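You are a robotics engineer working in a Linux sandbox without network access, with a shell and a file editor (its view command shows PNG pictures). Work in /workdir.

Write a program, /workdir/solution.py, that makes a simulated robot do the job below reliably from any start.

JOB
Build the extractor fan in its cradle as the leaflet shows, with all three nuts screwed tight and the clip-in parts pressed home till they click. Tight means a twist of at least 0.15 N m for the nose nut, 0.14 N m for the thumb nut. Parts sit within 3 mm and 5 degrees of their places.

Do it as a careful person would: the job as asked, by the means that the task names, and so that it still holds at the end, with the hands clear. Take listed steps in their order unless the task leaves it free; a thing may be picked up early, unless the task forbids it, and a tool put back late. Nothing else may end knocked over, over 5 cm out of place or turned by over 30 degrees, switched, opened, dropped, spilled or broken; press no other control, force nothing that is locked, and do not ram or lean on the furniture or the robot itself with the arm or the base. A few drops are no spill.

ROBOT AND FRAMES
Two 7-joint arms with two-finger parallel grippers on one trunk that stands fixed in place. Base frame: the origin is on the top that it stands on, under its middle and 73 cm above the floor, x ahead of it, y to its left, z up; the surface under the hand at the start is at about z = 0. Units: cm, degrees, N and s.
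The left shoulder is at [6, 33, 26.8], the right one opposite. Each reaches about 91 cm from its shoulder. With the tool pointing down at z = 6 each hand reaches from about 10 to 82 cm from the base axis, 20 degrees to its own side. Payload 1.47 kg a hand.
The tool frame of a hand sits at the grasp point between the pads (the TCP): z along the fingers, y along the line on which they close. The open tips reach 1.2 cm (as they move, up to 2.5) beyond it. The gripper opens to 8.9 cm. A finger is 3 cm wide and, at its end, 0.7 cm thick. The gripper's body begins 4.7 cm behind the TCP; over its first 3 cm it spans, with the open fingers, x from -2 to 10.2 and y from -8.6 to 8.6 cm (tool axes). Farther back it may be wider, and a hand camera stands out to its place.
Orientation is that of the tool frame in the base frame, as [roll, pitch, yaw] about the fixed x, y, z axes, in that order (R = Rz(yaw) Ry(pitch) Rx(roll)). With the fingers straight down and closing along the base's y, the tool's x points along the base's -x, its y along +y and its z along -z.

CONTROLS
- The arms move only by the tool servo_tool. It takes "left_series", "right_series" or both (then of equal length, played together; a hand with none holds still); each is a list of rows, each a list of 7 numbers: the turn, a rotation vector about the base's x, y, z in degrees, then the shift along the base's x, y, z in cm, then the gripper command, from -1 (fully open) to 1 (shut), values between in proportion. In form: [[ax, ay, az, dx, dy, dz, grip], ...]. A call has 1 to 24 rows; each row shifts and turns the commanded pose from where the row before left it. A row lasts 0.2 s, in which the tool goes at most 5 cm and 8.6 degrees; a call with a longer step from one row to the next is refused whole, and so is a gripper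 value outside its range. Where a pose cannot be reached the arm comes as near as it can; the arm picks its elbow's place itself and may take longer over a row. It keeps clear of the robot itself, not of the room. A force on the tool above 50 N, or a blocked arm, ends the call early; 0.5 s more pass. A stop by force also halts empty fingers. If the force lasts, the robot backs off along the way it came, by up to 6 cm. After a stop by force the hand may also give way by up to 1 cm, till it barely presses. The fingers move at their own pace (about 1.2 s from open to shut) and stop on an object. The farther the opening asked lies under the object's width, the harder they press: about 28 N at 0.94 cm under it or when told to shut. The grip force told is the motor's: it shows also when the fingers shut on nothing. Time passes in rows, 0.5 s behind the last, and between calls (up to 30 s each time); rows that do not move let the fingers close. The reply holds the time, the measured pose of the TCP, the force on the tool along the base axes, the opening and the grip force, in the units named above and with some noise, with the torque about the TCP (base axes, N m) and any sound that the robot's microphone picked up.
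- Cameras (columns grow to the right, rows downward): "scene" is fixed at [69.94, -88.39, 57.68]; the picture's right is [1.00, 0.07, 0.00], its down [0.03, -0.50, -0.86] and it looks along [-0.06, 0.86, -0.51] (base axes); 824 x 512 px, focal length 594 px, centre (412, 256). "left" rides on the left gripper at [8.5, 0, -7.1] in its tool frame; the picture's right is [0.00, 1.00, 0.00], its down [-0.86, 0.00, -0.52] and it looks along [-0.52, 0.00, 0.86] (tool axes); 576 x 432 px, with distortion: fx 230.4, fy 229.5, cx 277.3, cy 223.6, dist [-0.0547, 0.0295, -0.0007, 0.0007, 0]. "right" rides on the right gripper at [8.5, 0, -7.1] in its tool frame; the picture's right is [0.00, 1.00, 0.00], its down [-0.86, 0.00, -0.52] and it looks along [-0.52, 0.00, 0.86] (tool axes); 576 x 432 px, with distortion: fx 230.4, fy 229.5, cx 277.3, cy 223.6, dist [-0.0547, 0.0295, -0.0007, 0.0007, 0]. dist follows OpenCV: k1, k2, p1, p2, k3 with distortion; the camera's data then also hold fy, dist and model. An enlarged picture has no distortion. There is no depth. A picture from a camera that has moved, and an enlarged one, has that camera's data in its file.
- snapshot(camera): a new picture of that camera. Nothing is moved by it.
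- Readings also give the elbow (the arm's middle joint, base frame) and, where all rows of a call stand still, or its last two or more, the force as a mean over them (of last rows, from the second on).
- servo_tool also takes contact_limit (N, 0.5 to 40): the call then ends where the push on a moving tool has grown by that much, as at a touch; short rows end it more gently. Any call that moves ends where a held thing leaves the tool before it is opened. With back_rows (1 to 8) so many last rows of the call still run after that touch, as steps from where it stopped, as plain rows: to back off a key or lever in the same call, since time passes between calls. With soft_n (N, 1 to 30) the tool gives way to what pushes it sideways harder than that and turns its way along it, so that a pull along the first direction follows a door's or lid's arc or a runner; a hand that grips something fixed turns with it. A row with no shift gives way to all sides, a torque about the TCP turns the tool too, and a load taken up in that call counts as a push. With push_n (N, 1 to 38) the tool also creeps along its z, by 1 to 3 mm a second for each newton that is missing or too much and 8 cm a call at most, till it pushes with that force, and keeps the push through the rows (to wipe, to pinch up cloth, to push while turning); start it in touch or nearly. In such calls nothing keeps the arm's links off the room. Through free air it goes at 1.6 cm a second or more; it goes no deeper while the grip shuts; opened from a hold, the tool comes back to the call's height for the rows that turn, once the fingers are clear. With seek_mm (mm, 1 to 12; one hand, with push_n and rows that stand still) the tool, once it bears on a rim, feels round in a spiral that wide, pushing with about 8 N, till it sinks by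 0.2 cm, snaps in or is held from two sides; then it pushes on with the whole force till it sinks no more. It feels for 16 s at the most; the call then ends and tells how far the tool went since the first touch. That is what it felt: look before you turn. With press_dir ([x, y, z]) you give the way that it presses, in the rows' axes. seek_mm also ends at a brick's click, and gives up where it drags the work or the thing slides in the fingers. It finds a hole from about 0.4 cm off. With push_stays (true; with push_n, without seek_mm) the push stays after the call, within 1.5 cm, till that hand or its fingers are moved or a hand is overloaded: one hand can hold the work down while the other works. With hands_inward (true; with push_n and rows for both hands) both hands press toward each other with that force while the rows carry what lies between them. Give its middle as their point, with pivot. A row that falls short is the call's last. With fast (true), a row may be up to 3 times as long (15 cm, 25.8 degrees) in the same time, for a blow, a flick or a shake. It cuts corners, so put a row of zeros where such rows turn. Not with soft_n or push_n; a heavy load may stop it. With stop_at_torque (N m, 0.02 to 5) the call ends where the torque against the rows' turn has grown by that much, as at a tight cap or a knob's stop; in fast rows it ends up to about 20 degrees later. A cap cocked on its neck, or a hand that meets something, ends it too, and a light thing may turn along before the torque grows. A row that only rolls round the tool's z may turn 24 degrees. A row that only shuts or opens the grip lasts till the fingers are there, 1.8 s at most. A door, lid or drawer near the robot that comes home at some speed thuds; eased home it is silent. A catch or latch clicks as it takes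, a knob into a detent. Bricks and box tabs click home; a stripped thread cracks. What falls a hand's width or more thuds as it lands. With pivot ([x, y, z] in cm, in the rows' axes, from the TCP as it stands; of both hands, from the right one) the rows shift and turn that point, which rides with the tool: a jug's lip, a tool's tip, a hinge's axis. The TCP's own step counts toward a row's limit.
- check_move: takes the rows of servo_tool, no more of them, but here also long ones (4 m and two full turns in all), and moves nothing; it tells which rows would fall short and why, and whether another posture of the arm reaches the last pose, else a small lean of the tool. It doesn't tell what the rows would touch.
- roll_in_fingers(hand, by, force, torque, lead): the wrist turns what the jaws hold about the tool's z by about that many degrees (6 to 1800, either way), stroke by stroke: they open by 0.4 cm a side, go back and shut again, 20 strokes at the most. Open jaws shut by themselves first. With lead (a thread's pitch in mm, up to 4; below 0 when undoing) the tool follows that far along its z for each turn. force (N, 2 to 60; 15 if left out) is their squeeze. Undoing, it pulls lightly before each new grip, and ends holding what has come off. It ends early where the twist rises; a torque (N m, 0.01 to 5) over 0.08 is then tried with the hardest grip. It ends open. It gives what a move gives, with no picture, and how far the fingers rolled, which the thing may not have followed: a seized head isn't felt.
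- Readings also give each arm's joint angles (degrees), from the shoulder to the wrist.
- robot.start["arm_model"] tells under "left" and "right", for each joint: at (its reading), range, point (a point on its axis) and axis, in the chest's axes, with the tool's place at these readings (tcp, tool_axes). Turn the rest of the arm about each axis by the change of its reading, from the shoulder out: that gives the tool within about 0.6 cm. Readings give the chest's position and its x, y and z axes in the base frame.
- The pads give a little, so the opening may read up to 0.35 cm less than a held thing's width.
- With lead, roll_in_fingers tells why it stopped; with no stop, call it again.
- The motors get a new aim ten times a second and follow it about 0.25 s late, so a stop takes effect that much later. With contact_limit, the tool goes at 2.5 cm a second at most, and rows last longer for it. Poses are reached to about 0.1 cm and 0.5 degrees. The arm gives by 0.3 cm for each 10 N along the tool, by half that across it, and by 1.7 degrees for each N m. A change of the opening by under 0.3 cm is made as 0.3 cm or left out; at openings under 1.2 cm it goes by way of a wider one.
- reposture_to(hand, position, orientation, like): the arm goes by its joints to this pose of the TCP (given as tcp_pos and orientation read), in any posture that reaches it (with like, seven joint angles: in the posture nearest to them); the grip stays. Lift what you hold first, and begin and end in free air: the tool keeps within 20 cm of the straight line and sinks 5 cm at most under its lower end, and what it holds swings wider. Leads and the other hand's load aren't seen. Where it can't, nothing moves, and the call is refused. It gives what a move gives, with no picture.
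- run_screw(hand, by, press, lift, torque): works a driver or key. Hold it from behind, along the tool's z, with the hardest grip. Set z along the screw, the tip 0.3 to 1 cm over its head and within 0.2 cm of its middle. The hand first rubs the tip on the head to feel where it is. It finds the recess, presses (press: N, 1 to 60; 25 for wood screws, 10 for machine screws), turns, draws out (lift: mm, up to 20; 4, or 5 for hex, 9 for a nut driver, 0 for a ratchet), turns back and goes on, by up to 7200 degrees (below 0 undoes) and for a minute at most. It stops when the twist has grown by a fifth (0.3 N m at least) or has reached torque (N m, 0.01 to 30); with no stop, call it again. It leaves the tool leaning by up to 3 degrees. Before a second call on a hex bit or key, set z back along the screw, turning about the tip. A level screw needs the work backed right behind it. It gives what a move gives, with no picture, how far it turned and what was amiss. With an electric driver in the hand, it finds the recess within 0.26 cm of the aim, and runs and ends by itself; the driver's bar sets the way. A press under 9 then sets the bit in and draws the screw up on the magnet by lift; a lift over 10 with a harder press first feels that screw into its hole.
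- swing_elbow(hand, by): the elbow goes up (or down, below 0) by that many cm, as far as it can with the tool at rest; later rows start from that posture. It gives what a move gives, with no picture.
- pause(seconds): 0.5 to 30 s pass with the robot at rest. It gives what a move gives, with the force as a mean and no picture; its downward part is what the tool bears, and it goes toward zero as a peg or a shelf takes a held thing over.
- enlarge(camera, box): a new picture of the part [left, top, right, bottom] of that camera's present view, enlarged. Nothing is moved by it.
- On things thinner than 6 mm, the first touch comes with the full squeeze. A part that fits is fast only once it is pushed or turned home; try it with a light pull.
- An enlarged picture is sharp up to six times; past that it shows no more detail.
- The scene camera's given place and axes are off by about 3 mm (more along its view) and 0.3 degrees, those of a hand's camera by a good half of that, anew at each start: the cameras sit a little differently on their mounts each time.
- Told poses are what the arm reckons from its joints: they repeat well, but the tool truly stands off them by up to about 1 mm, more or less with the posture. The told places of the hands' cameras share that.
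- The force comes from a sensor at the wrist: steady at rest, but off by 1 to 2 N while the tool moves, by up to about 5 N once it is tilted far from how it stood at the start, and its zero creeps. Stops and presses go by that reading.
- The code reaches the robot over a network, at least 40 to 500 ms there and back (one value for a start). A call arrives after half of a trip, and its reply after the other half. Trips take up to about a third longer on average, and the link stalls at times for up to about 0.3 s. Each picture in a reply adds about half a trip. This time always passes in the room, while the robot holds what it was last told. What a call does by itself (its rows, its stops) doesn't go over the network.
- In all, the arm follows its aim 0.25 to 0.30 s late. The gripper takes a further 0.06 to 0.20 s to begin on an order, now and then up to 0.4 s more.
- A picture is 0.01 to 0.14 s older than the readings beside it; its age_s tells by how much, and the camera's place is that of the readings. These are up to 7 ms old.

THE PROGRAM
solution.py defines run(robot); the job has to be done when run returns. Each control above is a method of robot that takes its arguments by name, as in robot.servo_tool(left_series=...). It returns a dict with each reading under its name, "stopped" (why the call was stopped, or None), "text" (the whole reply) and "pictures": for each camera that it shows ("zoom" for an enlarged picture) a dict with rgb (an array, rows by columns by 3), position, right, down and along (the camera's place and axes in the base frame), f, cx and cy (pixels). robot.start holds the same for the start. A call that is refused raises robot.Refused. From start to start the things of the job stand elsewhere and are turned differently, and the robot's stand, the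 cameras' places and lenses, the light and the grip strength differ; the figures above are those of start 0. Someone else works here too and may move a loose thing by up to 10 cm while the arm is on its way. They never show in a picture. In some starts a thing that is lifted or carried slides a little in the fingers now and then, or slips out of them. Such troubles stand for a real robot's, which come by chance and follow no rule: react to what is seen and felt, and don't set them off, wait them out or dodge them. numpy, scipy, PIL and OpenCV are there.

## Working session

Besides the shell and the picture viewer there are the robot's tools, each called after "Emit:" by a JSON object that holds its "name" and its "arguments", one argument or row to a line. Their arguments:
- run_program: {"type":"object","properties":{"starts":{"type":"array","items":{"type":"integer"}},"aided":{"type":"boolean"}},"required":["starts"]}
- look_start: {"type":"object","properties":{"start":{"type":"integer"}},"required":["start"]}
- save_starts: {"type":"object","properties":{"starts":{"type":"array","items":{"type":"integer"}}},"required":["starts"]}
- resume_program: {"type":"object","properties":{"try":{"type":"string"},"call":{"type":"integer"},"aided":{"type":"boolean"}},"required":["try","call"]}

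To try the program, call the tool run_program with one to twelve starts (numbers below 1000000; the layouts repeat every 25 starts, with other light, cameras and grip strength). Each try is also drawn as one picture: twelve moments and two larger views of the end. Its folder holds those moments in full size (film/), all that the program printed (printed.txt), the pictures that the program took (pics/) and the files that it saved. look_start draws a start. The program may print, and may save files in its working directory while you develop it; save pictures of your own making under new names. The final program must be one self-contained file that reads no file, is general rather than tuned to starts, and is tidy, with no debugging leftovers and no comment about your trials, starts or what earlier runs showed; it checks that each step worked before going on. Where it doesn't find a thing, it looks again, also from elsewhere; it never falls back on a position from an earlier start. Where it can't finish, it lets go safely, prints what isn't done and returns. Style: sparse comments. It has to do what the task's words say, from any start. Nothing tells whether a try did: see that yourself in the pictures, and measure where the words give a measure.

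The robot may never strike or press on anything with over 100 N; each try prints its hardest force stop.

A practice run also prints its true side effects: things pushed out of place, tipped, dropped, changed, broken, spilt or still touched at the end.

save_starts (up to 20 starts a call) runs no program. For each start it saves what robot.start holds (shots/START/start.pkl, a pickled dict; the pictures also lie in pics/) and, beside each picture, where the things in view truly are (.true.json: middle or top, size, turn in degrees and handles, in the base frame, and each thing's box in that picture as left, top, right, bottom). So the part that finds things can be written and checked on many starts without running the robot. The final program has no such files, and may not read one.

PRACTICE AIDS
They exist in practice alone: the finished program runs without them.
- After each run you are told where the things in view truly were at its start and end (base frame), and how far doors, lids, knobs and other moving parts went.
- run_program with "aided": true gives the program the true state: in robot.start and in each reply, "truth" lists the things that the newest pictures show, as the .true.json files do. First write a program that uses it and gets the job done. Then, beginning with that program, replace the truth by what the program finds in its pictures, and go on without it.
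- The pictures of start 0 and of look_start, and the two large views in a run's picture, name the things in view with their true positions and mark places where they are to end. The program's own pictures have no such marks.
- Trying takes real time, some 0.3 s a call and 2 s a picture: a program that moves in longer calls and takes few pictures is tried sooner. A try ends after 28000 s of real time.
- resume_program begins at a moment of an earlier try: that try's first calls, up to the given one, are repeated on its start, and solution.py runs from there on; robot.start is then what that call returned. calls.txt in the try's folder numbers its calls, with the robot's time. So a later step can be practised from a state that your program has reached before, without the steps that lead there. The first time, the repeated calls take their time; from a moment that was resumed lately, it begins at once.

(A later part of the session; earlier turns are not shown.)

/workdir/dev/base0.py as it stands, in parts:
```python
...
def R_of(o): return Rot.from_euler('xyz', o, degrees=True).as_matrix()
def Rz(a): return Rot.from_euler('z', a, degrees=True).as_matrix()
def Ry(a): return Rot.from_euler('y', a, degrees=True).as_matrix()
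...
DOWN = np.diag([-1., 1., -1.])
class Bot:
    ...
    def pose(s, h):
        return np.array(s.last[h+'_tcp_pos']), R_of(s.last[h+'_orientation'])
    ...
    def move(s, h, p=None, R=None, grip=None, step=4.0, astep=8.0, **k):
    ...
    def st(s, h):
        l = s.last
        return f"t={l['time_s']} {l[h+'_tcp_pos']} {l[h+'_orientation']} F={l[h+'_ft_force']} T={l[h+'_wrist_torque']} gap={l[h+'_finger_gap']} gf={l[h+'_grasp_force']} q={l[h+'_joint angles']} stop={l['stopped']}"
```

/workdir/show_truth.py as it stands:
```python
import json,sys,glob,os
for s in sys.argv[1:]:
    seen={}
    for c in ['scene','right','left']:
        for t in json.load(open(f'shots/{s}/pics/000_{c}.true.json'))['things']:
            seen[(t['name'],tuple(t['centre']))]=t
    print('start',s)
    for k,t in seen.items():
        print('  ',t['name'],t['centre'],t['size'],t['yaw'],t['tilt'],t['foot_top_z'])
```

View /workdir/runs/003_start0/film.png

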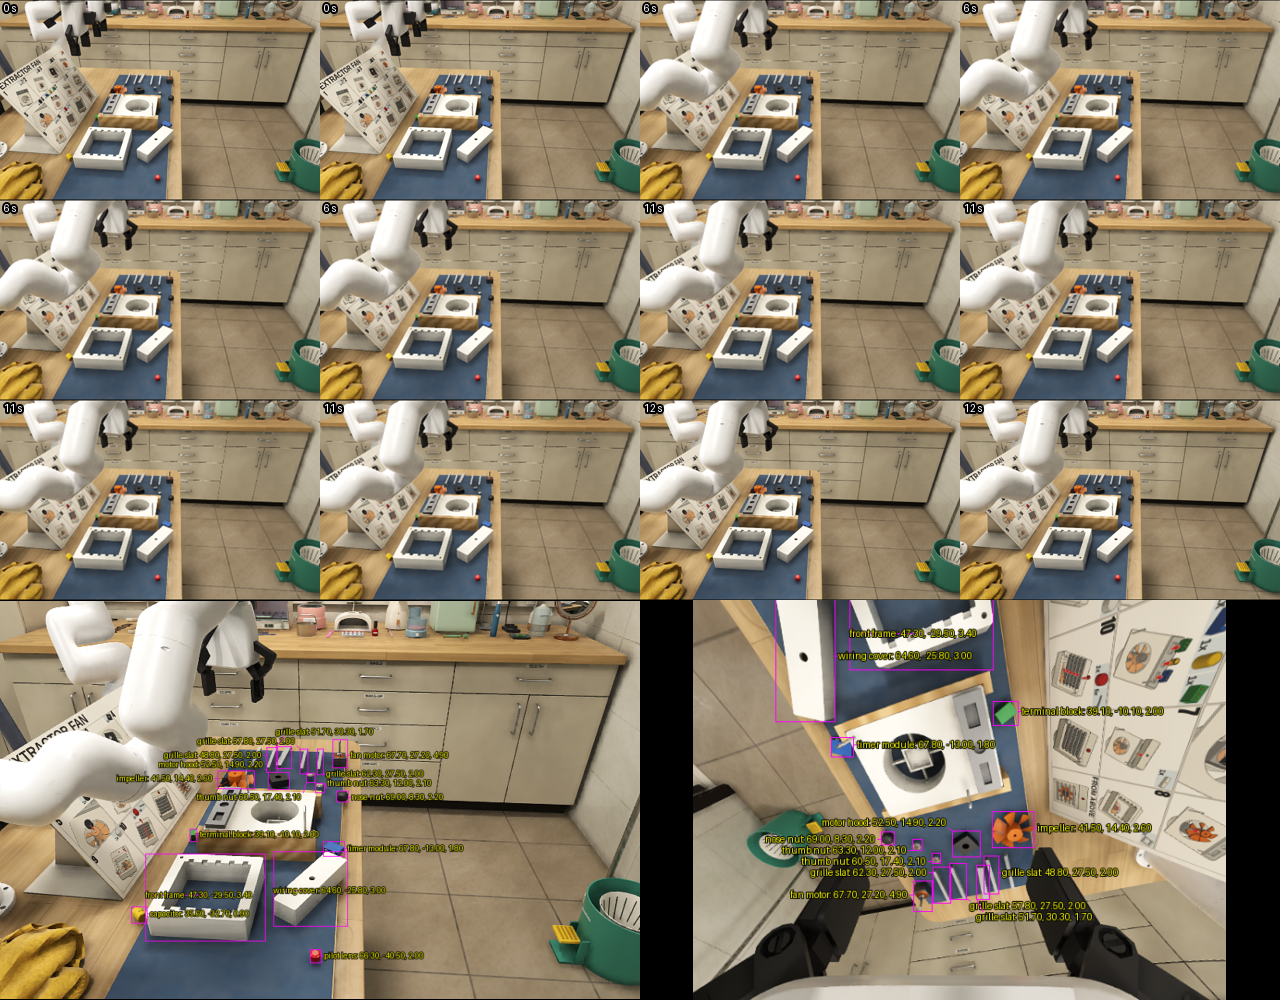

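```bash
cd /workdir; cat runs/003_start0/calls.txt | cut -c1-300; ls runs/003_start0/pics
```

```text
1 1.9 s servo_tool
2 5.6 s servo_tool
3 7.4 s servo_tool
4 8.5 s servo_tool
5 8.7 s snapshot
6 9.1 s enlarge
7 9.4 s enlarge
8 9.8 s enlarge
9 10.2 s enlarge
10 10.6 s enlarge
11 10.9 s enlarge
12 11.3 s enlarge
13 11.7 s enlarge
14 12.1 s enlarge
000_left.json
000_left.png
000_right.json
000_right.png
000_scene.json
000_scene.png
006_right.json
006_right.png
007_zoom.json
007_zoom.png
008_zoom.json
008_zoom.png
009_zoom.json
009_zoom.png
010_zoom.json
010_zoom.png
011_zoom.json
011_zoom.png
012_zoom.json
012_zoom.png
014_zoom.json
014_zoom.png
015_zoom.json
015_zoom.png
016_zoom.json
016_zoom.png
```

```bash
cd /workdir/dev && cat > e1.py <<'EOF'
def run(robot):
    b = Bot(robot)
    b.move('left', [42, 38, 32]); print(b.st('left'))
    b.move('right', [50, -8, 33], Rz(-90)@DOWN); print(b.st('right'))
    b.move('right', [50, -8, 33], Rz(-180)@DOWN); print(b.st('right'))
    b.move('right', [42, -8, 28], Ry(15)@Rz(-180)@DOWN); print(b.st('right'))
    r = robot.snapshot(camera='right'); print(r['text'])
    for y in (40,130,220):
        for x in (120,230,340):
            robot.enlarge(camera='right', box=[x,y,x+130,y+98])
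EOF
cat base0.py e1.py > ../solution.py
```

```text
(no output)
```

Emit:
{"name": "run_program", "arguments": {
  "starts": [0],
  "aided": true
}}

```text
start 0: the program ran to its end; ended at 14 s after 14 calls; force stops 0; side effects: none; picture: runs/004_start0/film.png
truly, at the start (base frame, cm): fan motor middle [67.7, 27.2, 4.9], turned 98.0 degrees; impeller middle [41.5, 14.4, 2.6], turned 9.0 degrees; front frame middle [47.3, -29.5, 3.4], turned 90.0 degrees; motor hood middle [52.5, 14.9, 2.2], turned 24.0 degrees; nose nut middle [69.0, 8.3, 2.2], turned 140.0 degrees; terminal block middle [39.1, -10.1, 2.0], turned 23.0 degrees; capacitor middle [35.6, -32.7, 0.9], turned 48.0 degrees; timer module middle [67.8, -13.0, 1.8], turned -31.0 degrees; wiring cover middle [64.6, -25.8, 3.0], turned -121.0 degrees; pilot lens middle [66.3, -40.5, 2.0], turned -75.0 degrees; thumb nut middle [63.3, 12.0, 2.1], turned 90.0 degrees; thumb nut middle [60.5, 17.4, 2.1], turned 105.0 degrees; grille slat middle [62.3, 27.5, 2.0], turned 90.0 degrees; grille slat middle [57.8, 27.5, 2.0], turned 90.0 degrees; grille slat middle [51.7, 30.3, 1.7], turned -96.0 degrees; grille slat middle [48.8, 27.5, 2.0], turned 90.0 degrees
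truly, at the end (base frame, cm): fan motor middle [67.7, 27.2, 4.9], turned 98.0 degrees; impeller middle [41.5, 14.4, 2.6], turned 9.0 degrees; front frame middle [47.3, -29.5, 3.4], turned 90.0 degrees; motor hood middle [52.5, 14.9, 2.2], turned 24.0 degrees; nose nut middle [69.0, 8.3, 2.2], turned 140.0 degrees; terminal block middle [39.1, -10.1, 2.0], turned 23.0 degrees; capacitor middle [35.6, -32.7, 0.9], turned 48.0 degrees; timer module middle [67.8, -13.0, 1.8], turned -31.0 degrees; wiring cover middle [64.6, -25.8, 3.0], turned -121.0 degrees; pilot lens middle [66.3, -40.5, 2.0], turned -75.0 degrees; thumb nut middle [63.3, 12.0, 2.1], turned 90.0 degrees; thumb nut middle [60.5, 17.4, 2.1], turned 105.0 degrees; grille slat middle [62.3, 27.5, 2.0], turned 90.0 degrees; grille slat middle [57.8, 27.5, 2.0], turned 90.0 degrees; grille slat middle [51.7, 30.3, 1.7], turned -96.0 degrees; grille slat middle [48.8, 27.5, 2.0], turned 90.0 degrees
t=2.2 [41.95, 38.07, 32.05] [-179.9, 0.0, 180.0] F=[0.0, -0.5, -0.5] T=[0.07, 0.0, 0.0] gap=8.88 gf=0.1 q=[43.1, -31.3, -39.3, 123.1, -19.3, 82.5, -169.4] stop=None
t=5.5 [50.02, -8.03, 32.93] [180.0, 0.1, 89.9] F=[0.0, -0.4, -0.3] T=[0.06, -0.01, 0.0] gap=8.88 gf=0.1 q=[45.6, 5.6, -17.1, 93.9, 1.6, 80.8, -61.5] stop=None
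t=8.8 [49.97, -8.04, 33.1] [179.9, 0.0, 0.2] F=[0.0, 0.1, 0.2] T=[-0.02, -0.01, 0.0] gap=8.88 gf=0.2 q=[46.8, 5.6, -18.3, 93.6, 1.6, 81.1, 28.1] stop=None
t=10.2 [41.9, -7.99, 28.04] [179.9, 14.6, -0.1] F=[0.2, -0.1, 0.1] T=[0.01, 0.04, 0.0] gap=8.88 gf=0.1 q=[46.8, 2.7, -16.4, 103.8, 8.0, 86.4, 29.0] stop=None
taken
```

```bash
cd /workdir; ls runs/004_start0/pics; cat > dev/mont.py <<'EOF'
import sys, cv2, numpy as np
out=sys.argv[1]; ncol=int(sys.argv[2]); sc=float(sys.argv[3]); fs=sys.argv[4:]
ims=[cv2.imread(f) for f in fs]
ims=[cv2.resize(i,None,fx=sc,fy=sc,interpolation=cv2.INTER_AREA if sc<1 else cv2.INTER_CUBIC) for i in ims]
H=max(i.shape[0] for i in ims); W=max(i.shape[1] for i in ims)
nr=-(-len(ims)//ncol)
M=np.zeros((nr*H,ncol*W,3),np.uint8)
for k,i in enumerate(ims):
    r,c=divmod(k,ncol); M[r*H:r*H+i.shape[0],c*W:c*W+i.shape[1]]=i
    lab='/'.join(fs[k].split('/')[-3:]).replace('/pics','').replace('.png','')
    cv2.putText(M,lab[-28:],(c*W+3,r*H+13),0,0.42,(0,0,0),3);cv2.putText(M,lab[-28:],(c*W+3,r*H+13),0,0.42,(0,255,255),1)
cv2.imwrite(out,M)
EOF
python3 dev/mont.py /tmp/m.png 3 1 $(ls runs/004_start0/pics/*zoom.png)
```

```text
000_left.json
000_left.png
000_right.json
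000_right.png
000_scene.json
000_scene.png
006_right.json
006_right.png
007_zoom.json
007_zoom.png
009_zoom.json
009_zoom.png
010_zoom.json
010_zoom.png
011_zoom.json
011_zoom.png
012_zoom.json
012_zoom.png
013_zoom.json
013_zoom.png
014_zoom.json
014_zoom.png
015_zoom.json
015_zoom.png
016_zoom.json
016_zoom.png
```

View /tmp/m.png

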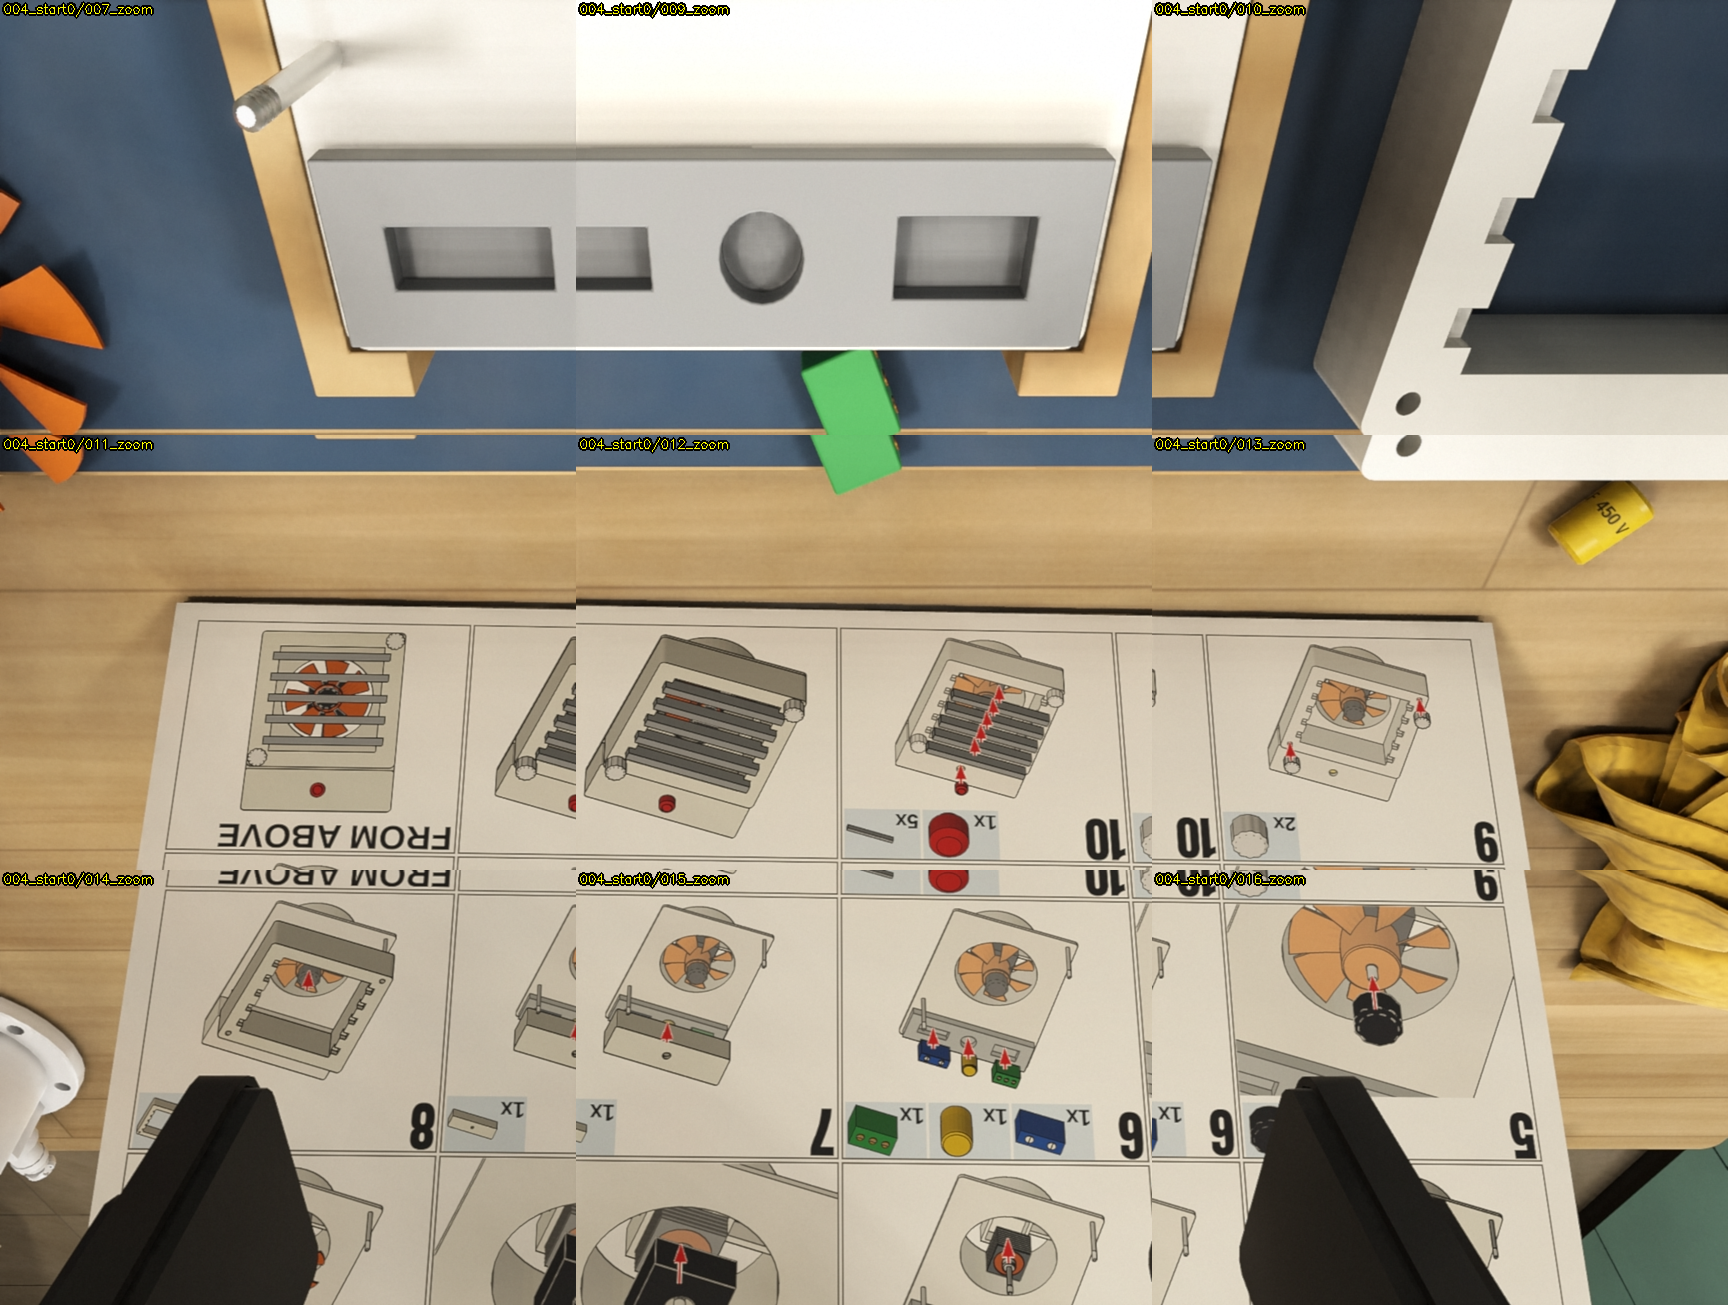

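```bash
cd /workdir/dev && cat >> base0.py <<'EOF'

def project(pic, P):
    P = np.atleast_2d(np.array(P, float)) - np.array(pic['position'])
    x = P @ np.array(pic['right']); y = P @ np.array(pic['down']); z = P @ np.array(pic['along'])
    x = x/z; y = y/z
    if pic.get('dist') is not None:
        k1, k2, p1, p2, k3 = pic['dist']; r2 = x*x+y*y; g = 1+k1*r2+k2*r2*r2+k3*r2**3
        x, y = x*g+2*p1*x*y+p2*(r2+2*x*x), y*g+p1*(r2+2*y*y)+2*p2*x*y
    return np.c_[x*pic['f']+pic['cx'], y*pic.get('fy', pic['f'])+pic['cy']]

def cam_of(b, h):
    p, R = b.pose(h)
    c0 = b.r.start['pictures'][h]
    p0, R0 = np.array(b.r.start[h+'_tcp_pos']), R_of(b.r.start[h+'_orientation'])
    M = R @ R0.T
    c = {k: v for k, v in c0.items() if k != 'rgb'}
    c['position'] = p + M @ (np.array(c0['position'])-p0)
    for k in ('right', 'down', 'along'): c[k] = M @ np.array(c0[k])
    return c

def zoom(b, h, P, half):
    c = cam_of(b, h) if h != 'scene' else b.r.start['pictures']['scene']
    W, H = (576, 432) if h != 'scene' else (824, 512)
    u, v = project(c, P)[0]
    d = (np.array(P)-np.array(c['position'])) @ np.array(c['along'])
    hh = max(half*c['f']/d, H/12.); hw = hh*W/H
    u = np.clip(u, hw, W-hw); v = np.clip(v, hh, H-hh)
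    return b.r.enlarge(camera=h, box=[int(u-hw), int(v-hh), int(u+hw), int(v+hh)])['pictures']['zoom']
EOF
cat > e1.py <<'EOF'
def run(robot):
    b = Bot(robot)
    b.move('left', [42, 38, 32]); print(b.st('left'))
    b.move('right', [50, -8, 33], Rz(-90)@DOWN); print(b.st('right'))
    b.move('right', [50, -8, 33], Rz(-180)@DOWN); print(b.st('right'))
    b.move('right', [38, -8, 28], Ry(32)@Rz(-180)@DOWN); print(b.st('right'))
    r = robot.snapshot(camera='right'); print(r['text'])
    c = r['pictures']['right']
    for (x,z) in ((15,21),(22,13),(28,5)):
        for y in (-23,-13,-3,7):
            zoom(b,'right',[x,y,z],5)
EOF
cat base0.py e1.py > ../solution.py
```

```text
(no output)
```

Emit:
{"name": "run_program", "arguments": {
  "starts": [0],
  "aided": true
}}

```text
start 0: the program ran to its end; ended at 15 s after 17 calls; force stops 0; side effects: none; picture: runs/005_start0/film.png
truly, at the start (base frame, cm): fan motor middle [67.7, 27.2, 4.9], turned 98.0 degrees; impeller middle [41.5, 14.4, 2.6], turned 9.0 degrees; front frame middle [47.3, -29.5, 3.4], turned 90.0 degrees; motor hood middle [52.5, 14.9, 2.2], turned 24.0 degrees; nose nut middle [69.0, 8.3, 2.2], turned 140.0 degrees; terminal block middle [39.1, -10.1, 2.0], turned 23.0 degrees; capacitor middle [35.6, -32.7, 0.9], turned 48.0 degrees; timer module middle [67.8, -13.0, 1.8], turned -31.0 degrees; wiring cover middle [64.6, -25.8, 3.0], turned -121.0 degrees; pilot lens middle [66.3, -40.5, 2.0], turned -75.0 degrees; thumb nut middle [63.3, 12.0, 2.1], turned 90.0 degrees; thumb nut middle [60.5, 17.4, 2.1], turned 105.0 degrees; grille slat middle [62.3, 27.5, 2.0], turned 90.0 degrees; grille slat middle [57.8, 27.5, 2.0], turned 90.0 degrees; grille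 slat middle [51.7, 30.3, 1.7], turned -96.0 degrees; grille slat middle [48.8, 27.5, 2.0], turned 90.0 degrees
truly, at the end (base frame, cm): fan motor middle [67.7, 27.2, 4.9], turned 98.0 degrees; impeller middle [41.5, 14.4, 2.6], turned 9.0 degrees; front frame middle [47.3, -29.5, 3.4], turned 90.0 degrees; motor hood middle [52.5, 14.9, 2.2], turned 24.0 degrees; nose nut middle [69.0, 8.3, 2.2], turned 140.0 degrees; terminal block middle [39.1, -10.1, 2.0], turned 23.0 degrees; capacitor middle [35.6, -32.7, 0.9], turned 48.0 degrees; timer module middle [67.8, -13.0, 1.8], turned -31.0 degrees; wiring cover middle [64.6, -25.8, 3.0], turned -121.0 degrees; pilot lens middle [66.3, -40.5, 2.0], turned -75.0 degrees; thumb nut middle [63.3, 12.0, 2.1], turned 90.0 degrees; thumb nut middle [60.5, 17.4, 2.1], turned 105.0 degrees; grille slat middle [62.3, 27.5, 2.0], turned 90.0 degrees; grille slat middle [57.8, 27.5, 2.0], turned 90.0 degrees; grille slat middle [51.7, 30.3, 1.7], turned -96.0 degrees; grille slat middle [48.8, 27.5, 2.0], turned 90.0 degrees
t=2.3 [41.99, 38.06, 31.99] [-180.0, 0.0, 180.0] F=[0.0, -0.4, -0.4] T=[0.06, 0.01, 0.0] gap=8.88 gf=0.1 q=[43.1, -31.2, -39.4, 123.1, -19.3, 82.4, -169.4] stop=None
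t=5.5 [50.03, -8.02, 32.97] [-179.7, 0.0, 90.0] F=[0.0, 0.1, 0.2] T=[-0.01, -0.01, 0.0] gap=8.88 gf=0.1 q=[45.5, 5.8, -17.1, 93.5, 1.9, 81.2, -61.8] stop=None
t=8.7 [49.97, -8.01, 32.94] [179.9, -0.2, 0.1] F=[0.0, 0.2, 0.0] T=[-0.04, 0.01, 0.0] gap=8.88 gf=0.1 q=[46.8, 5.4, -18.2, 94.2, 1.6, 80.6, 28.4] stop=None
t=10.6 [38.01, -8.08, 28.05] [179.7, 32.2, 0.1] F=[-0.1, 0.3, -0.2] T=[-0.06, 0.03, 0.02] gap=8.88 gf=0.1 q=[49.1, 10.0, -22.6, 97.0, 17.4, 103.0, 25.1] stop=None
taken
```

```bash
cd /workdir; python3 dev/mont.py /tmp/m.png 4 0.85 $(ls runs/005_start0/pics/*zoom.png | tac); python3 -c "
import cv2
m=cv2.imread('/tmp/m.png'); cv2.imwrite('/tmp/m.png',m[::-1,::-1])"
```

```text
(no output)
```

View /tmp/m.png

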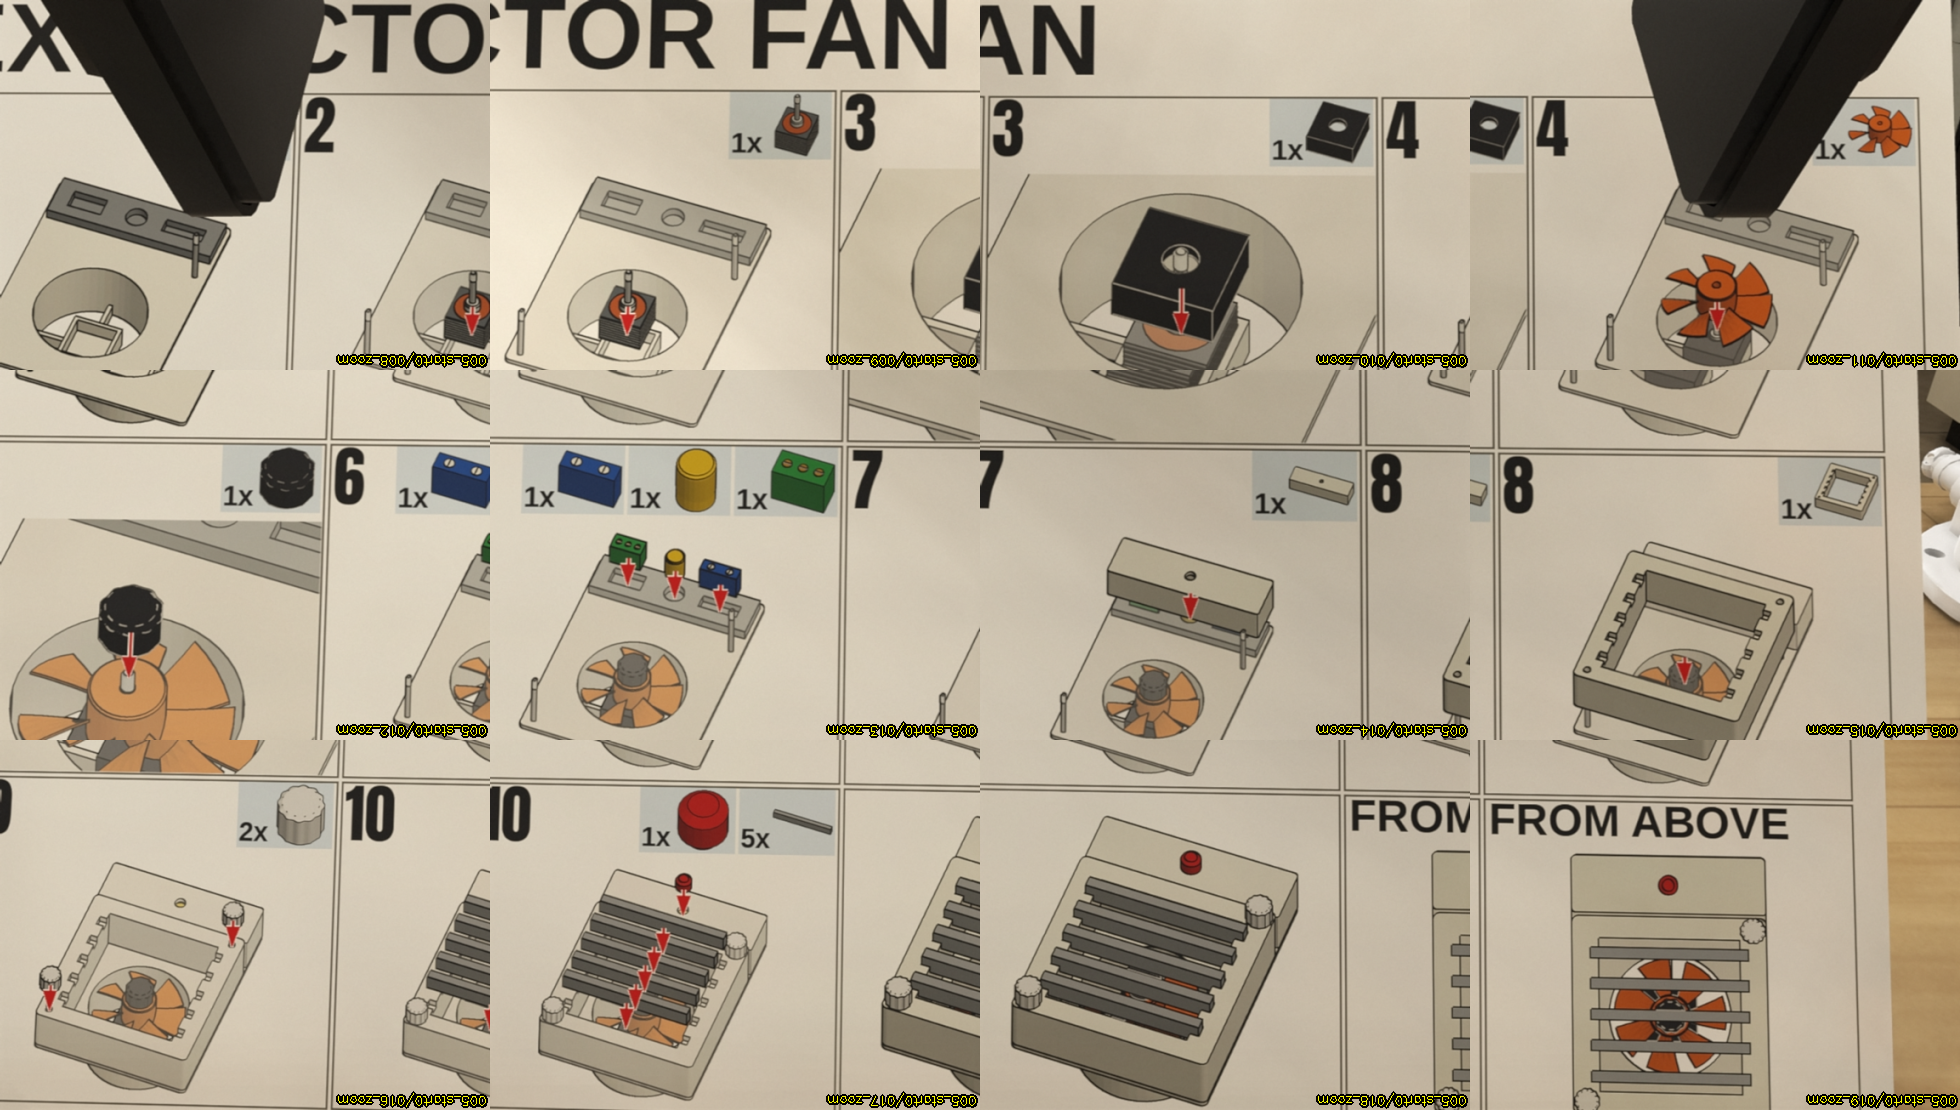

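```bash
cd /workdir; python3 - <<'EOF'
import pickle,cv2,numpy as np
for s in range(13):
    d=pickle.load(open(f'shots/{s}/start.pkl','rb'))
    im=d['pictures']['scene']['rgb'][:,:,::-1]
    cv2.imwrite(f'/tmp/s{s}.png',im[110:512,0:560])
    print(s,d['left_tcp_pos'],d['right_tcp_pos'],d['chest position'],np.round(d['pictures']['scene']['position'],1),d['pictures']['scene']['f'],d['pictures']['right']['f'],d['pictures']['right']['cx'],d['pictures']['right']['dist'], d['right_joint angles'])
EOF
python3 dev/mont.py /tmp/m.png 3 1.15 /tmp/s{1,2,3,4,5,6,7,8,9,10,11,12}.png; python3 show_truth.py 4 5 6 7 8 9 10 11 12 | sed 's/\[[0-9.]*, [0-9.]*, [0-9.]*\] \(-\?[0-9.]* [0-9]* \[\)/\1/'
```

```text
0 [36.55, 14.07, 31.88] [37.36, -11.9, 32.6] [-0.0, 0.01, 26.8] [ 69.9 -88.4  57.7] 594.2 230.4 277.3 [-0.0547  0.0295 -0.0007  0.0007  0.    ] [55.6, -20.8, -17.9, 120.5, -6.4, 79.4, -139.9]
1 [36.66, 13.82, 38.58] [37.48, -11.31, 32.41] [-0.0, -0.0, 26.81] [118.2 -78.6  43.9] 682.3 230.4 277.3 [-0.0547  0.0295 -0.0007  0.0007  0.    ] [49.0, -19.3, -12.1, 120.1, -4.1, 78.8, -141.6]
2 [34.83, 17.9, 39.46] [35.73, -16.05, 32.75] [-0.01, 0.01, 26.8] [123.2 105.4  71.1] 703.4 230.4 277.3 [-0.0547  0.0295 -0.0007  0.0007  0.    ] [62.3, -30.0, -24.8, 125.6, -12.3, 82.2, -137.8]
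3 [35.95, 15.54, 38.48] [36.04, -15.31, 35.96] [-0.0, -0.0, 26.81] [82.9 77.8 58.9] 583.0 230.4 277.3 [-0.0547  0.0295 -0.0007  0.0007  0.    ] [58.4, -27.0, -21.0, 119.0, -9.4, 86.4, -139.8]
4 [36.4, 14.61, 36.22] [36.99, -12.67, 37.28] [-0.0, -0.0, 26.81] [106.1 -77.9  46.1] 658.4 230.4 277.3 [-0.0547  0.0295 -0.0007  0.0007  0.    ] [58.4, -21.7, -19.7, 113.1, -7.1, 87.4, -139.7]
5 [35.28, 16.99, 40.07] [36.66, -13.79, 31.36] [-0.01, -0.0, 26.8] [116.8 -74.9  59.7] 603.8 230.4 277.3 [-0.0547  0.0295 -0.0007  0.0007  0.    ] [61.8, -25.3, -24.0, 124.9, -10.3, 78.7, -138.0]
6 [36.86, 13.3, 36.56] [36.47, -14.34, 32.6] [-0.01, 0.0, 26.8] [123.2  95.2  73.1] 703.4 230.4 277.3 [-0.0547  0.0295 -0.0007  0.0007  0.    ] [62.4, -26.5, -24.4, 123.7, -10.8, 80.9, -137.9]
7 [40.68, 22.05, 39.41] [35.93, -15.6, 36.75] [0.01, -0.0, 26.81] [119.6 -78.3  40. ] 703.4 230.4 277.3 [-0.0547  0.0295 -0.0007  0.0007  0.    ] [61.7, -27.8, -23.2, 117.9, -10.6, 88.1, -138.7]
8 [35.31, 16.97, 33.89] [36.12, -15.16, 36.42] [-0.01, 0.0, 26.81] [116.9 -74.4  50.2] 654.2 230.4 277.3 [-0.0547  0.0295 -0.0007  0.0007  0.    ] [61.8, -27.1, -23.2, 117.9, -10.4, 87.3, -138.6]
9 [35.49, 16.53, 39.9] [34.2, -19.11, 37.75] [-0.01, -0.02, 26.81] [103.5 -85.3  47.1] 703.4 230.4 277.3 [-0.0547  0.0295 -0.0007  0.0007  0.    ] [65.9, -35.8, -26.2, 120.1, -15.0, 92.7, -136.7]
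10 [36.67, 13.73, 34.41] [32.49, -21.83, 37.06] [0.01, 0.01, 26.8] [110.8 -78.6  51.6] 703.4 230.4 277.3 [-0.0547  0.0295 -0.0007  0.0007  0.    ] [62.1, -41.4, -24.4, 124.7, -15.8, 93.9, -137.8]
11 [36.15, 15.01, 35.12] [37.26, -11.95, 30.93] [-0.0, 0.02, 26.79] [104.1  75.5  60.3] 658.8 230.4 277.3 [-0.0547  0.0295 -0.0007  0.0007  0.    ] [49.2, -20.4, -12.8, 123.4, -4.6, 76.6, -141.8]
12 [41.26, 20.93, 30.59] [41.84, -19.79, 30.22] [-0.01, 0.0, 26.82] [129.4 -59.3  58.4] 699.8 230.4 277.3 [-0.0547  0.0295 -0.0007  0.0007  0.    ] [77.0, -29.3, -45.6, 122.9, -20.8, 79.3, -140.6]
start 4
   fan motor [49.8, 8.0, 4.9] 90.0 0 [1.2, 8.6]
   impeller [38.3, 13.5, 2.6] -8.0 0 [1.2, 4.0]
   front frame [42.3, -29.5, 3.4] 90.0 0 [1.2, 5.6]
   motor hood [48.5, 14.8, 2.2] -127.0 0 [1.2, 3.2]
   nose nut [62.5, 15.2, 2.2] -121.0 0 [1.2, 3.1]
   terminal block [39.1, -41.9, 2.0] 58.0 90 [1.2, 2.8]
   capacitor [62.3, -32.5, 2.1] 34.0 90 [1.2, 3.0]
   timer module [49.4, -43.4, 1.8] 41.0 90 [1.2, 2.4]
   wiring cover [57.3, -29.5, 3.0] 90.0 0 [1.2, 4.8]
   pilot lens [54.7, -43.5, 2.0] 89.0 0 [1.2, 2.9]
   thumb nut [58.3, 12.0, 2.1] 90.0 0 [1.2, 3.0]
   thumb nut [57.6, 16.6, 2.1] 113.0 0 [1.2, 3.0]
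   grille slat [57.3, 27.5, 2.0] 90.0 0 [1.2, 2.8]
   grille slat [52.8, 27.5, 2.0] 90.0 0 [1.2, 2.8]
   grille slat [48.3, 27.5, 2.0] 90.0 0 [1.2, 2.8]
   grille slat [43.8, 27.5, 2.0] 90.0 0 [1.2, 2.8]
start 5
   fan motor [72.2, 9.6, 4.0] -66.0 31 [-0.1, 8.1]
   impeller [42.0, 11.5, 2.6] -73.0 0 [1.2, 4.0]
   front frame [47.3, -29.5, 3.4] 90.0 0 [1.2, 5.6]
   motor hood [54.8, 16.0, 2.2] 90.0 0 [1.2, 3.2]
   nose nut [69.1, 25.9, 2.2] -15.0 0 [1.2, 3.1]
   terminal block [39.3, -44.0, 2.0] 66.0 90 [1.2, 2.8]
   capacitor [67.4, -27.6, 2.1] 62.0 90 [1.2, 3.0]
   timer module [65.2, -44.0, 1.8] -42.0 90 [1.2, 2.4]
   wiring cover [62.3, -29.5, 3.0] 90.0 0 [1.2, 4.8]
   pilot lens [48.8, -40.3, 2.0] -4.0 0 [1.2, 2.9]
   thumb nut [63.3, 12.0, 2.1] 90.0 0 [1.2, 3.0]
   thumb nut [59.8, 17.1, 2.1] 7.0 0 [1.2, 3.0]
   grille slat [62.3, 27.5, 2.0] 90.0 0 [1.2, 2.8]
   grille slat [58.7, 31.3, 1.7] -88.0 90 [1.2, 2.1]
   grille slat [53.3, 27.5, 2.0] 90.0 0 [1.2, 2.8]
   grille slat [48.8, 27.5, 2.0] 90.0 0 [1.2, 2.8]
start 6
   fan motor [72.4, -3.5, 4.1] 107.0 23 [0.0, 8.2]
   impeller [43.3, 8.1, 2.6] 9.0 0 [1.2, 4.0]
   front frame [47.3, -29.5, 3.4] 90.0 0 [1.2, 5.6]
   motor hood [55.8, 16.5, 2.2] -76.0 0 [1.2, 3.2]
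   nose nut [68.1, 25.8, 2.2] 153.0 0 [1.2, 3.1]
   terminal block [33.5, -34.7, 0.8] -170.0 90 [0.0, 1.6]
   capacitor [64.6, -43.7, 2.1] -37.0 90 [1.2, 3.0]
   timer module [69.1, -30.2, 1.8] 88.0 90 [1.2, 2.4]
   wiring cover [64.2, -31.8, 3.0] 93.0 0 [1.2, 4.8]
   pilot lens [54.5, -43.4, 2.0] -136.0 0 [1.2, 2.9]
   thumb nut [63.3, 12.0, 2.1] 90.0 0 [1.2, 3.0]
   thumb nut [63.3, 17.2, 2.1] 90.0 0 [1.2, 3.0]
   grille slat [62.3, 27.5, 2.0] 90.0 0 [1.2, 2.8]
   grille slat [57.8, 27.5, 2.0] 90.0 0 [1.2, 2.8]
   grille slat [53.3, 27.5, 2.0] 90.0 0 [1.2, 2.8]
   grille slat [48.8, 27.5, 2.0] 90.0 0 [1.2, 2.8]
start 7
   fan motor [54.8, 8.0, 4.9] 90.0 0 [1.2, 8.6]
   impeller [35.3, 22.4, 2.1] -22.0 11 [-0.4, 4.6]
   front frame [47.3, -29.5, 3.4] 90.0 0 [1.2, 5.6]
   motor hood [54.8, 16.0, 2.2] 90.0 0 [1.2, 3.2]
   nose nut [68.7, 11.5, 2.2] 172.0 0 [1.2, 3.1]
   terminal block [38.8, -44.3, 2.0] 89.0 90 [1.2, 2.8]
   capacitor [52.0, -40.7, 2.1] 130.0 90 [1.2, 3.0]
   timer module [68.7, -19.3, 1.8] -176.0 90 [1.2, 2.4]
   wiring cover [60.8, -27.5, 3.0] 92.0 0 [1.2, 4.8]
   pilot lens [67.9, -28.2, 2.0] 58.0 0 [1.2, 2.9]
   thumb nut [47.3, 13.2, 2.1] -69.0 0 [1.2, 3.0]
   thumb nut [63.3, 17.2, 2.1] 90.0 0 [1.2, 3.0]
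   grille slat [62.3, 27.5, 2.0] 90.0 0 [1.2, 2.8]
   grille slat [57.8, 27.5, 2.0] 90.0 0 [1.2, 2.8]
   grille slat [53.3, 27.5, 2.0] 90.0 0 [1.2, 2.8]
   grille slat [48.8, 27.5, 2.0] 90.0 0 [1.2, 2.8]
start 8
   fan motor [68.1, 20.5, 4.9] -175.0 0 [1.2, 8.6]
   impeller [36.3, 26.9, 2.4] 92.0 14 [-0.1, 4.9]
   front frame [47.3, -29.5, 3.4] 90.0 0 [1.2, 5.6]
   motor hood [52.3, 15.9, 2.2] -1.0 0 [1.2, 3.2]
   nose nut [65.2, 7.1, 2.2] 45.0 0 [1.2, 3.1]
   terminal block [61.1, -43.9, 2.0] 154.0 90 [1.2, 2.8]
   capacitor [68.1, -35.4, 2.1] 137.0 90 [1.2, 3.0]
   timer module [67.7, -27.3, 1.8] 1.0 90 [1.2, 2.4]
   wiring cover [62.3, -29.5, 3.0] 90.0 0 [1.2, 4.8]
   pilot lens [68.3, -14.9, 2.0] 91.0 0 [1.2, 2.9]
   thumb nut [44.9, 12.1, 2.1] 118.0 0 [1.2, 3.0]
   thumb nut [59.5, 15.2, 2.1] -166.0 0 [1.2, 3.0]
   grille slat [62.3, 27.5, 2.0] 90.0 0 [1.2, 2.8]
   grille slat [57.8, 27.5, 2.0] 90.0 0 [1.2, 2.8]
   grille slat [53.3, 27.5, 2.0] 90.0 0 [1.2, 2.8]
   grille slat [48.8, 27.5, 2.0] 90.0 0 [1.2, 2.8]
start 9
   fan motor [71.6, -0.4, 4.3] 49.0 20 [-0.1, 8.6]
   impeller [43.8, 11.5, 2.6] 90.0 0 [1.2, 4.0]
   front frame [47.3, -29.5, 3.4] 90.0 0 [1.2, 5.6]
   motor hood [58.2, 13.0, 2.2] 84.0 0 [1.2, 3.2]
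   nose nut [60.1, 6.5, 2.2] -66.0 0 [1.2, 3.1]
   terminal block [52.6, -40.1, 2.0] -150.0 90 [1.2, 2.8]
   capacitor [47.3, -40.4, 2.1] 81.0 90 [1.2, 3.0]
   timer module [44.3, -41.0, 1.8] 85.0 90 [1.2, 2.4]
   wiring cover [66.8, -30.1, 3.0] 84.0 0 [1.2, 4.8]
   pilot lens [58.6, -33.7, 2.0] -133.0 0 [1.2, 2.9]
   thumb nut [63.3, 12.0, 2.1] 90.0 0 [1.2, 3.0]
   thumb nut [52.8, 14.4, 2.1] -101.0 0 [1.2, 3.0]
   grille slat [62.3, 27.5, 2.0] 90.0 0 [1.2, 2.8]
   grille slat [57.8, 27.5, 2.0] 90.0 0 [1.2, 2.8]
   grille slat [53.3, 27.5, 2.0] 90.0 0 [1.2, 2.8]
   grille slat [48.8, 27.5, 2.0] 90.0 0 [1.2, 2.8]
start 10
   fan motor [62.8, 7.2, 4.9] -154.0 0 [1.2, 8.6]
   impeller [30.4, 25.9, 2.2] -31.0 13 [-0.6, 5.0]
   front frame [42.9, -30.2, 3.4] 0.0 0 [1.2, 5.6]
   motor hood [44.8, 8.3, 2.2] 134.0 0 [1.2, 3.2]
   nose nut [62.0, 15.9, 2.2] -87.0 0 [1.2, 3.1]
   terminal block [47.8, -44.9, 2.0] 107.0 90 [1.2, 2.8]
   capacitor [41.0, -46.8, 2.1] -60.0 90 [1.2, 3.0]
   timer module [35.5, -45.6, 1.8] -69.0 90 [1.2, 2.4]
   wiring cover [61.2, -37.3, 3.0] -88.0 0 [1.2, 4.8]
   pilot lens [51.5, -44.6, 2.0] 88.0 0 [1.2, 2.9]
   thumb nut [39.3, 11.6, 2.1] 178.0 0 [1.2, 3.0]
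   thumb nut [52.5, 7.9, 2.1] -87.0 0 [1.2, 3.0]
   grille slat [57.3, 22.5, 2.0] 90.0 0 [1.2, 2.8]
   grille slat [52.8, 22.5, 2.0] 90.0 0 [1.2, 2.8]
   grille slat [48.3, 22.5, 2.0] 90.0 0 [1.2, 2.8]
   grille slat [43.8, 22.5, 2.0] 90.0 0 [1.2, 2.8]
start 11
   fan motor [72.3, 21.8, 4.1] -14.0 25 [0.0, 8.2]
   impeller [43.8, 11.5, 2.6] 90.0 0 [1.2, 4.0]
   front frame [47.3, -29.5, 3.4] 90.0 0 [1.2, 5.6]
   motor hood [57.8, 16.5, 2.2] -141.0 0 [1.2, 3.2]
   nose nut [70.5, 0.3, 1.6] -33.0 34 [-0.3, 3.4]
   terminal block [38.9, -44.6, 2.0] 142.0 90 [1.2, 2.8]
   capacitor [34.1, -34.3, 0.9] -3.0 90 [0.0, 1.8]
   timer module [69.9, -39.7, 1.5] -128.0 69 [0.0, 3.1]
   wiring cover [68.3, -25.9, 3.0] -65.0 0 [1.2, 4.8]
   pilot lens [59.0, -42.6, 2.0] 119.0 0 [1.2, 2.9]
   thumb nut [63.3, 12.0, 2.1] 90.0 0 [1.2, 3.0]
   thumb nut [63.3, 17.2, 2.1] 90.0 0 [1.2, 3.0]
   grille slat [62.3, 27.5, 2.0] 90.0 0 [1.2, 2.8]
   grille slat [57.8, 27.5, 2.0] 90.0 0 [1.2, 2.8]
   grille slat [53.5, 30.5, 1.7] 90.0 90 [1.2, 2.1]
   grille slat [48.8, 27.5, 2.0] 90.0 0 [1.2, 2.8]
start 12
   fan motor [54.8, 8.0, 4.9] 90.0 0 [1.2, 8.6]
   impeller [41.0, 12.6, 2.6] 0.0 0 [1.2, 4.0]
   front frame [47.3, -29.5, 3.4] 90.0 0 [1.2, 5.6]
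   motor hood [52.8, 15.5, 2.2] 88.0 0 [1.2, 3.2]
   nose nut [60.4, 5.9, 2.2] -169.0 0 [1.2, 3.1]
   terminal block [38.9, -43.1, 2.0] 17.0 90 [1.2, 2.8]
   capacitor [59.8, -42.1, 2.1] 166.0 90 [1.2, 3.0]
   timer module [35.4, -34.2, 1.2] -24.0 90 [0.0, 2.4]
   wiring cover [62.3, -29.5, 3.0] 90.0 0 [1.2, 4.8]
   pilot lens [67.7, -31.2, 2.0] -36.0 0 [1.2, 2.9]
   thumb nut [59.9, 13.0, 2.1] 10.0 0 [1.2, 3.0]
   thumb nut [63.3, 17.2, 2.1] 90.0 0 [1.2, 3.0]
   grille slat [62.3, 27.5, 2.0] 90.0 0 [1.2, 2.8]
   grille slat [57.8, 27.5, 2.0] 90.0 0 [1.2, 2.8]
   grille slat [53.3, 27.5, 2.0] 90.0 0 [1.2, 2.8]
   grille slat [48.8, 27.5, 2.0] 90.0 0 [1.2, 2.8]
```

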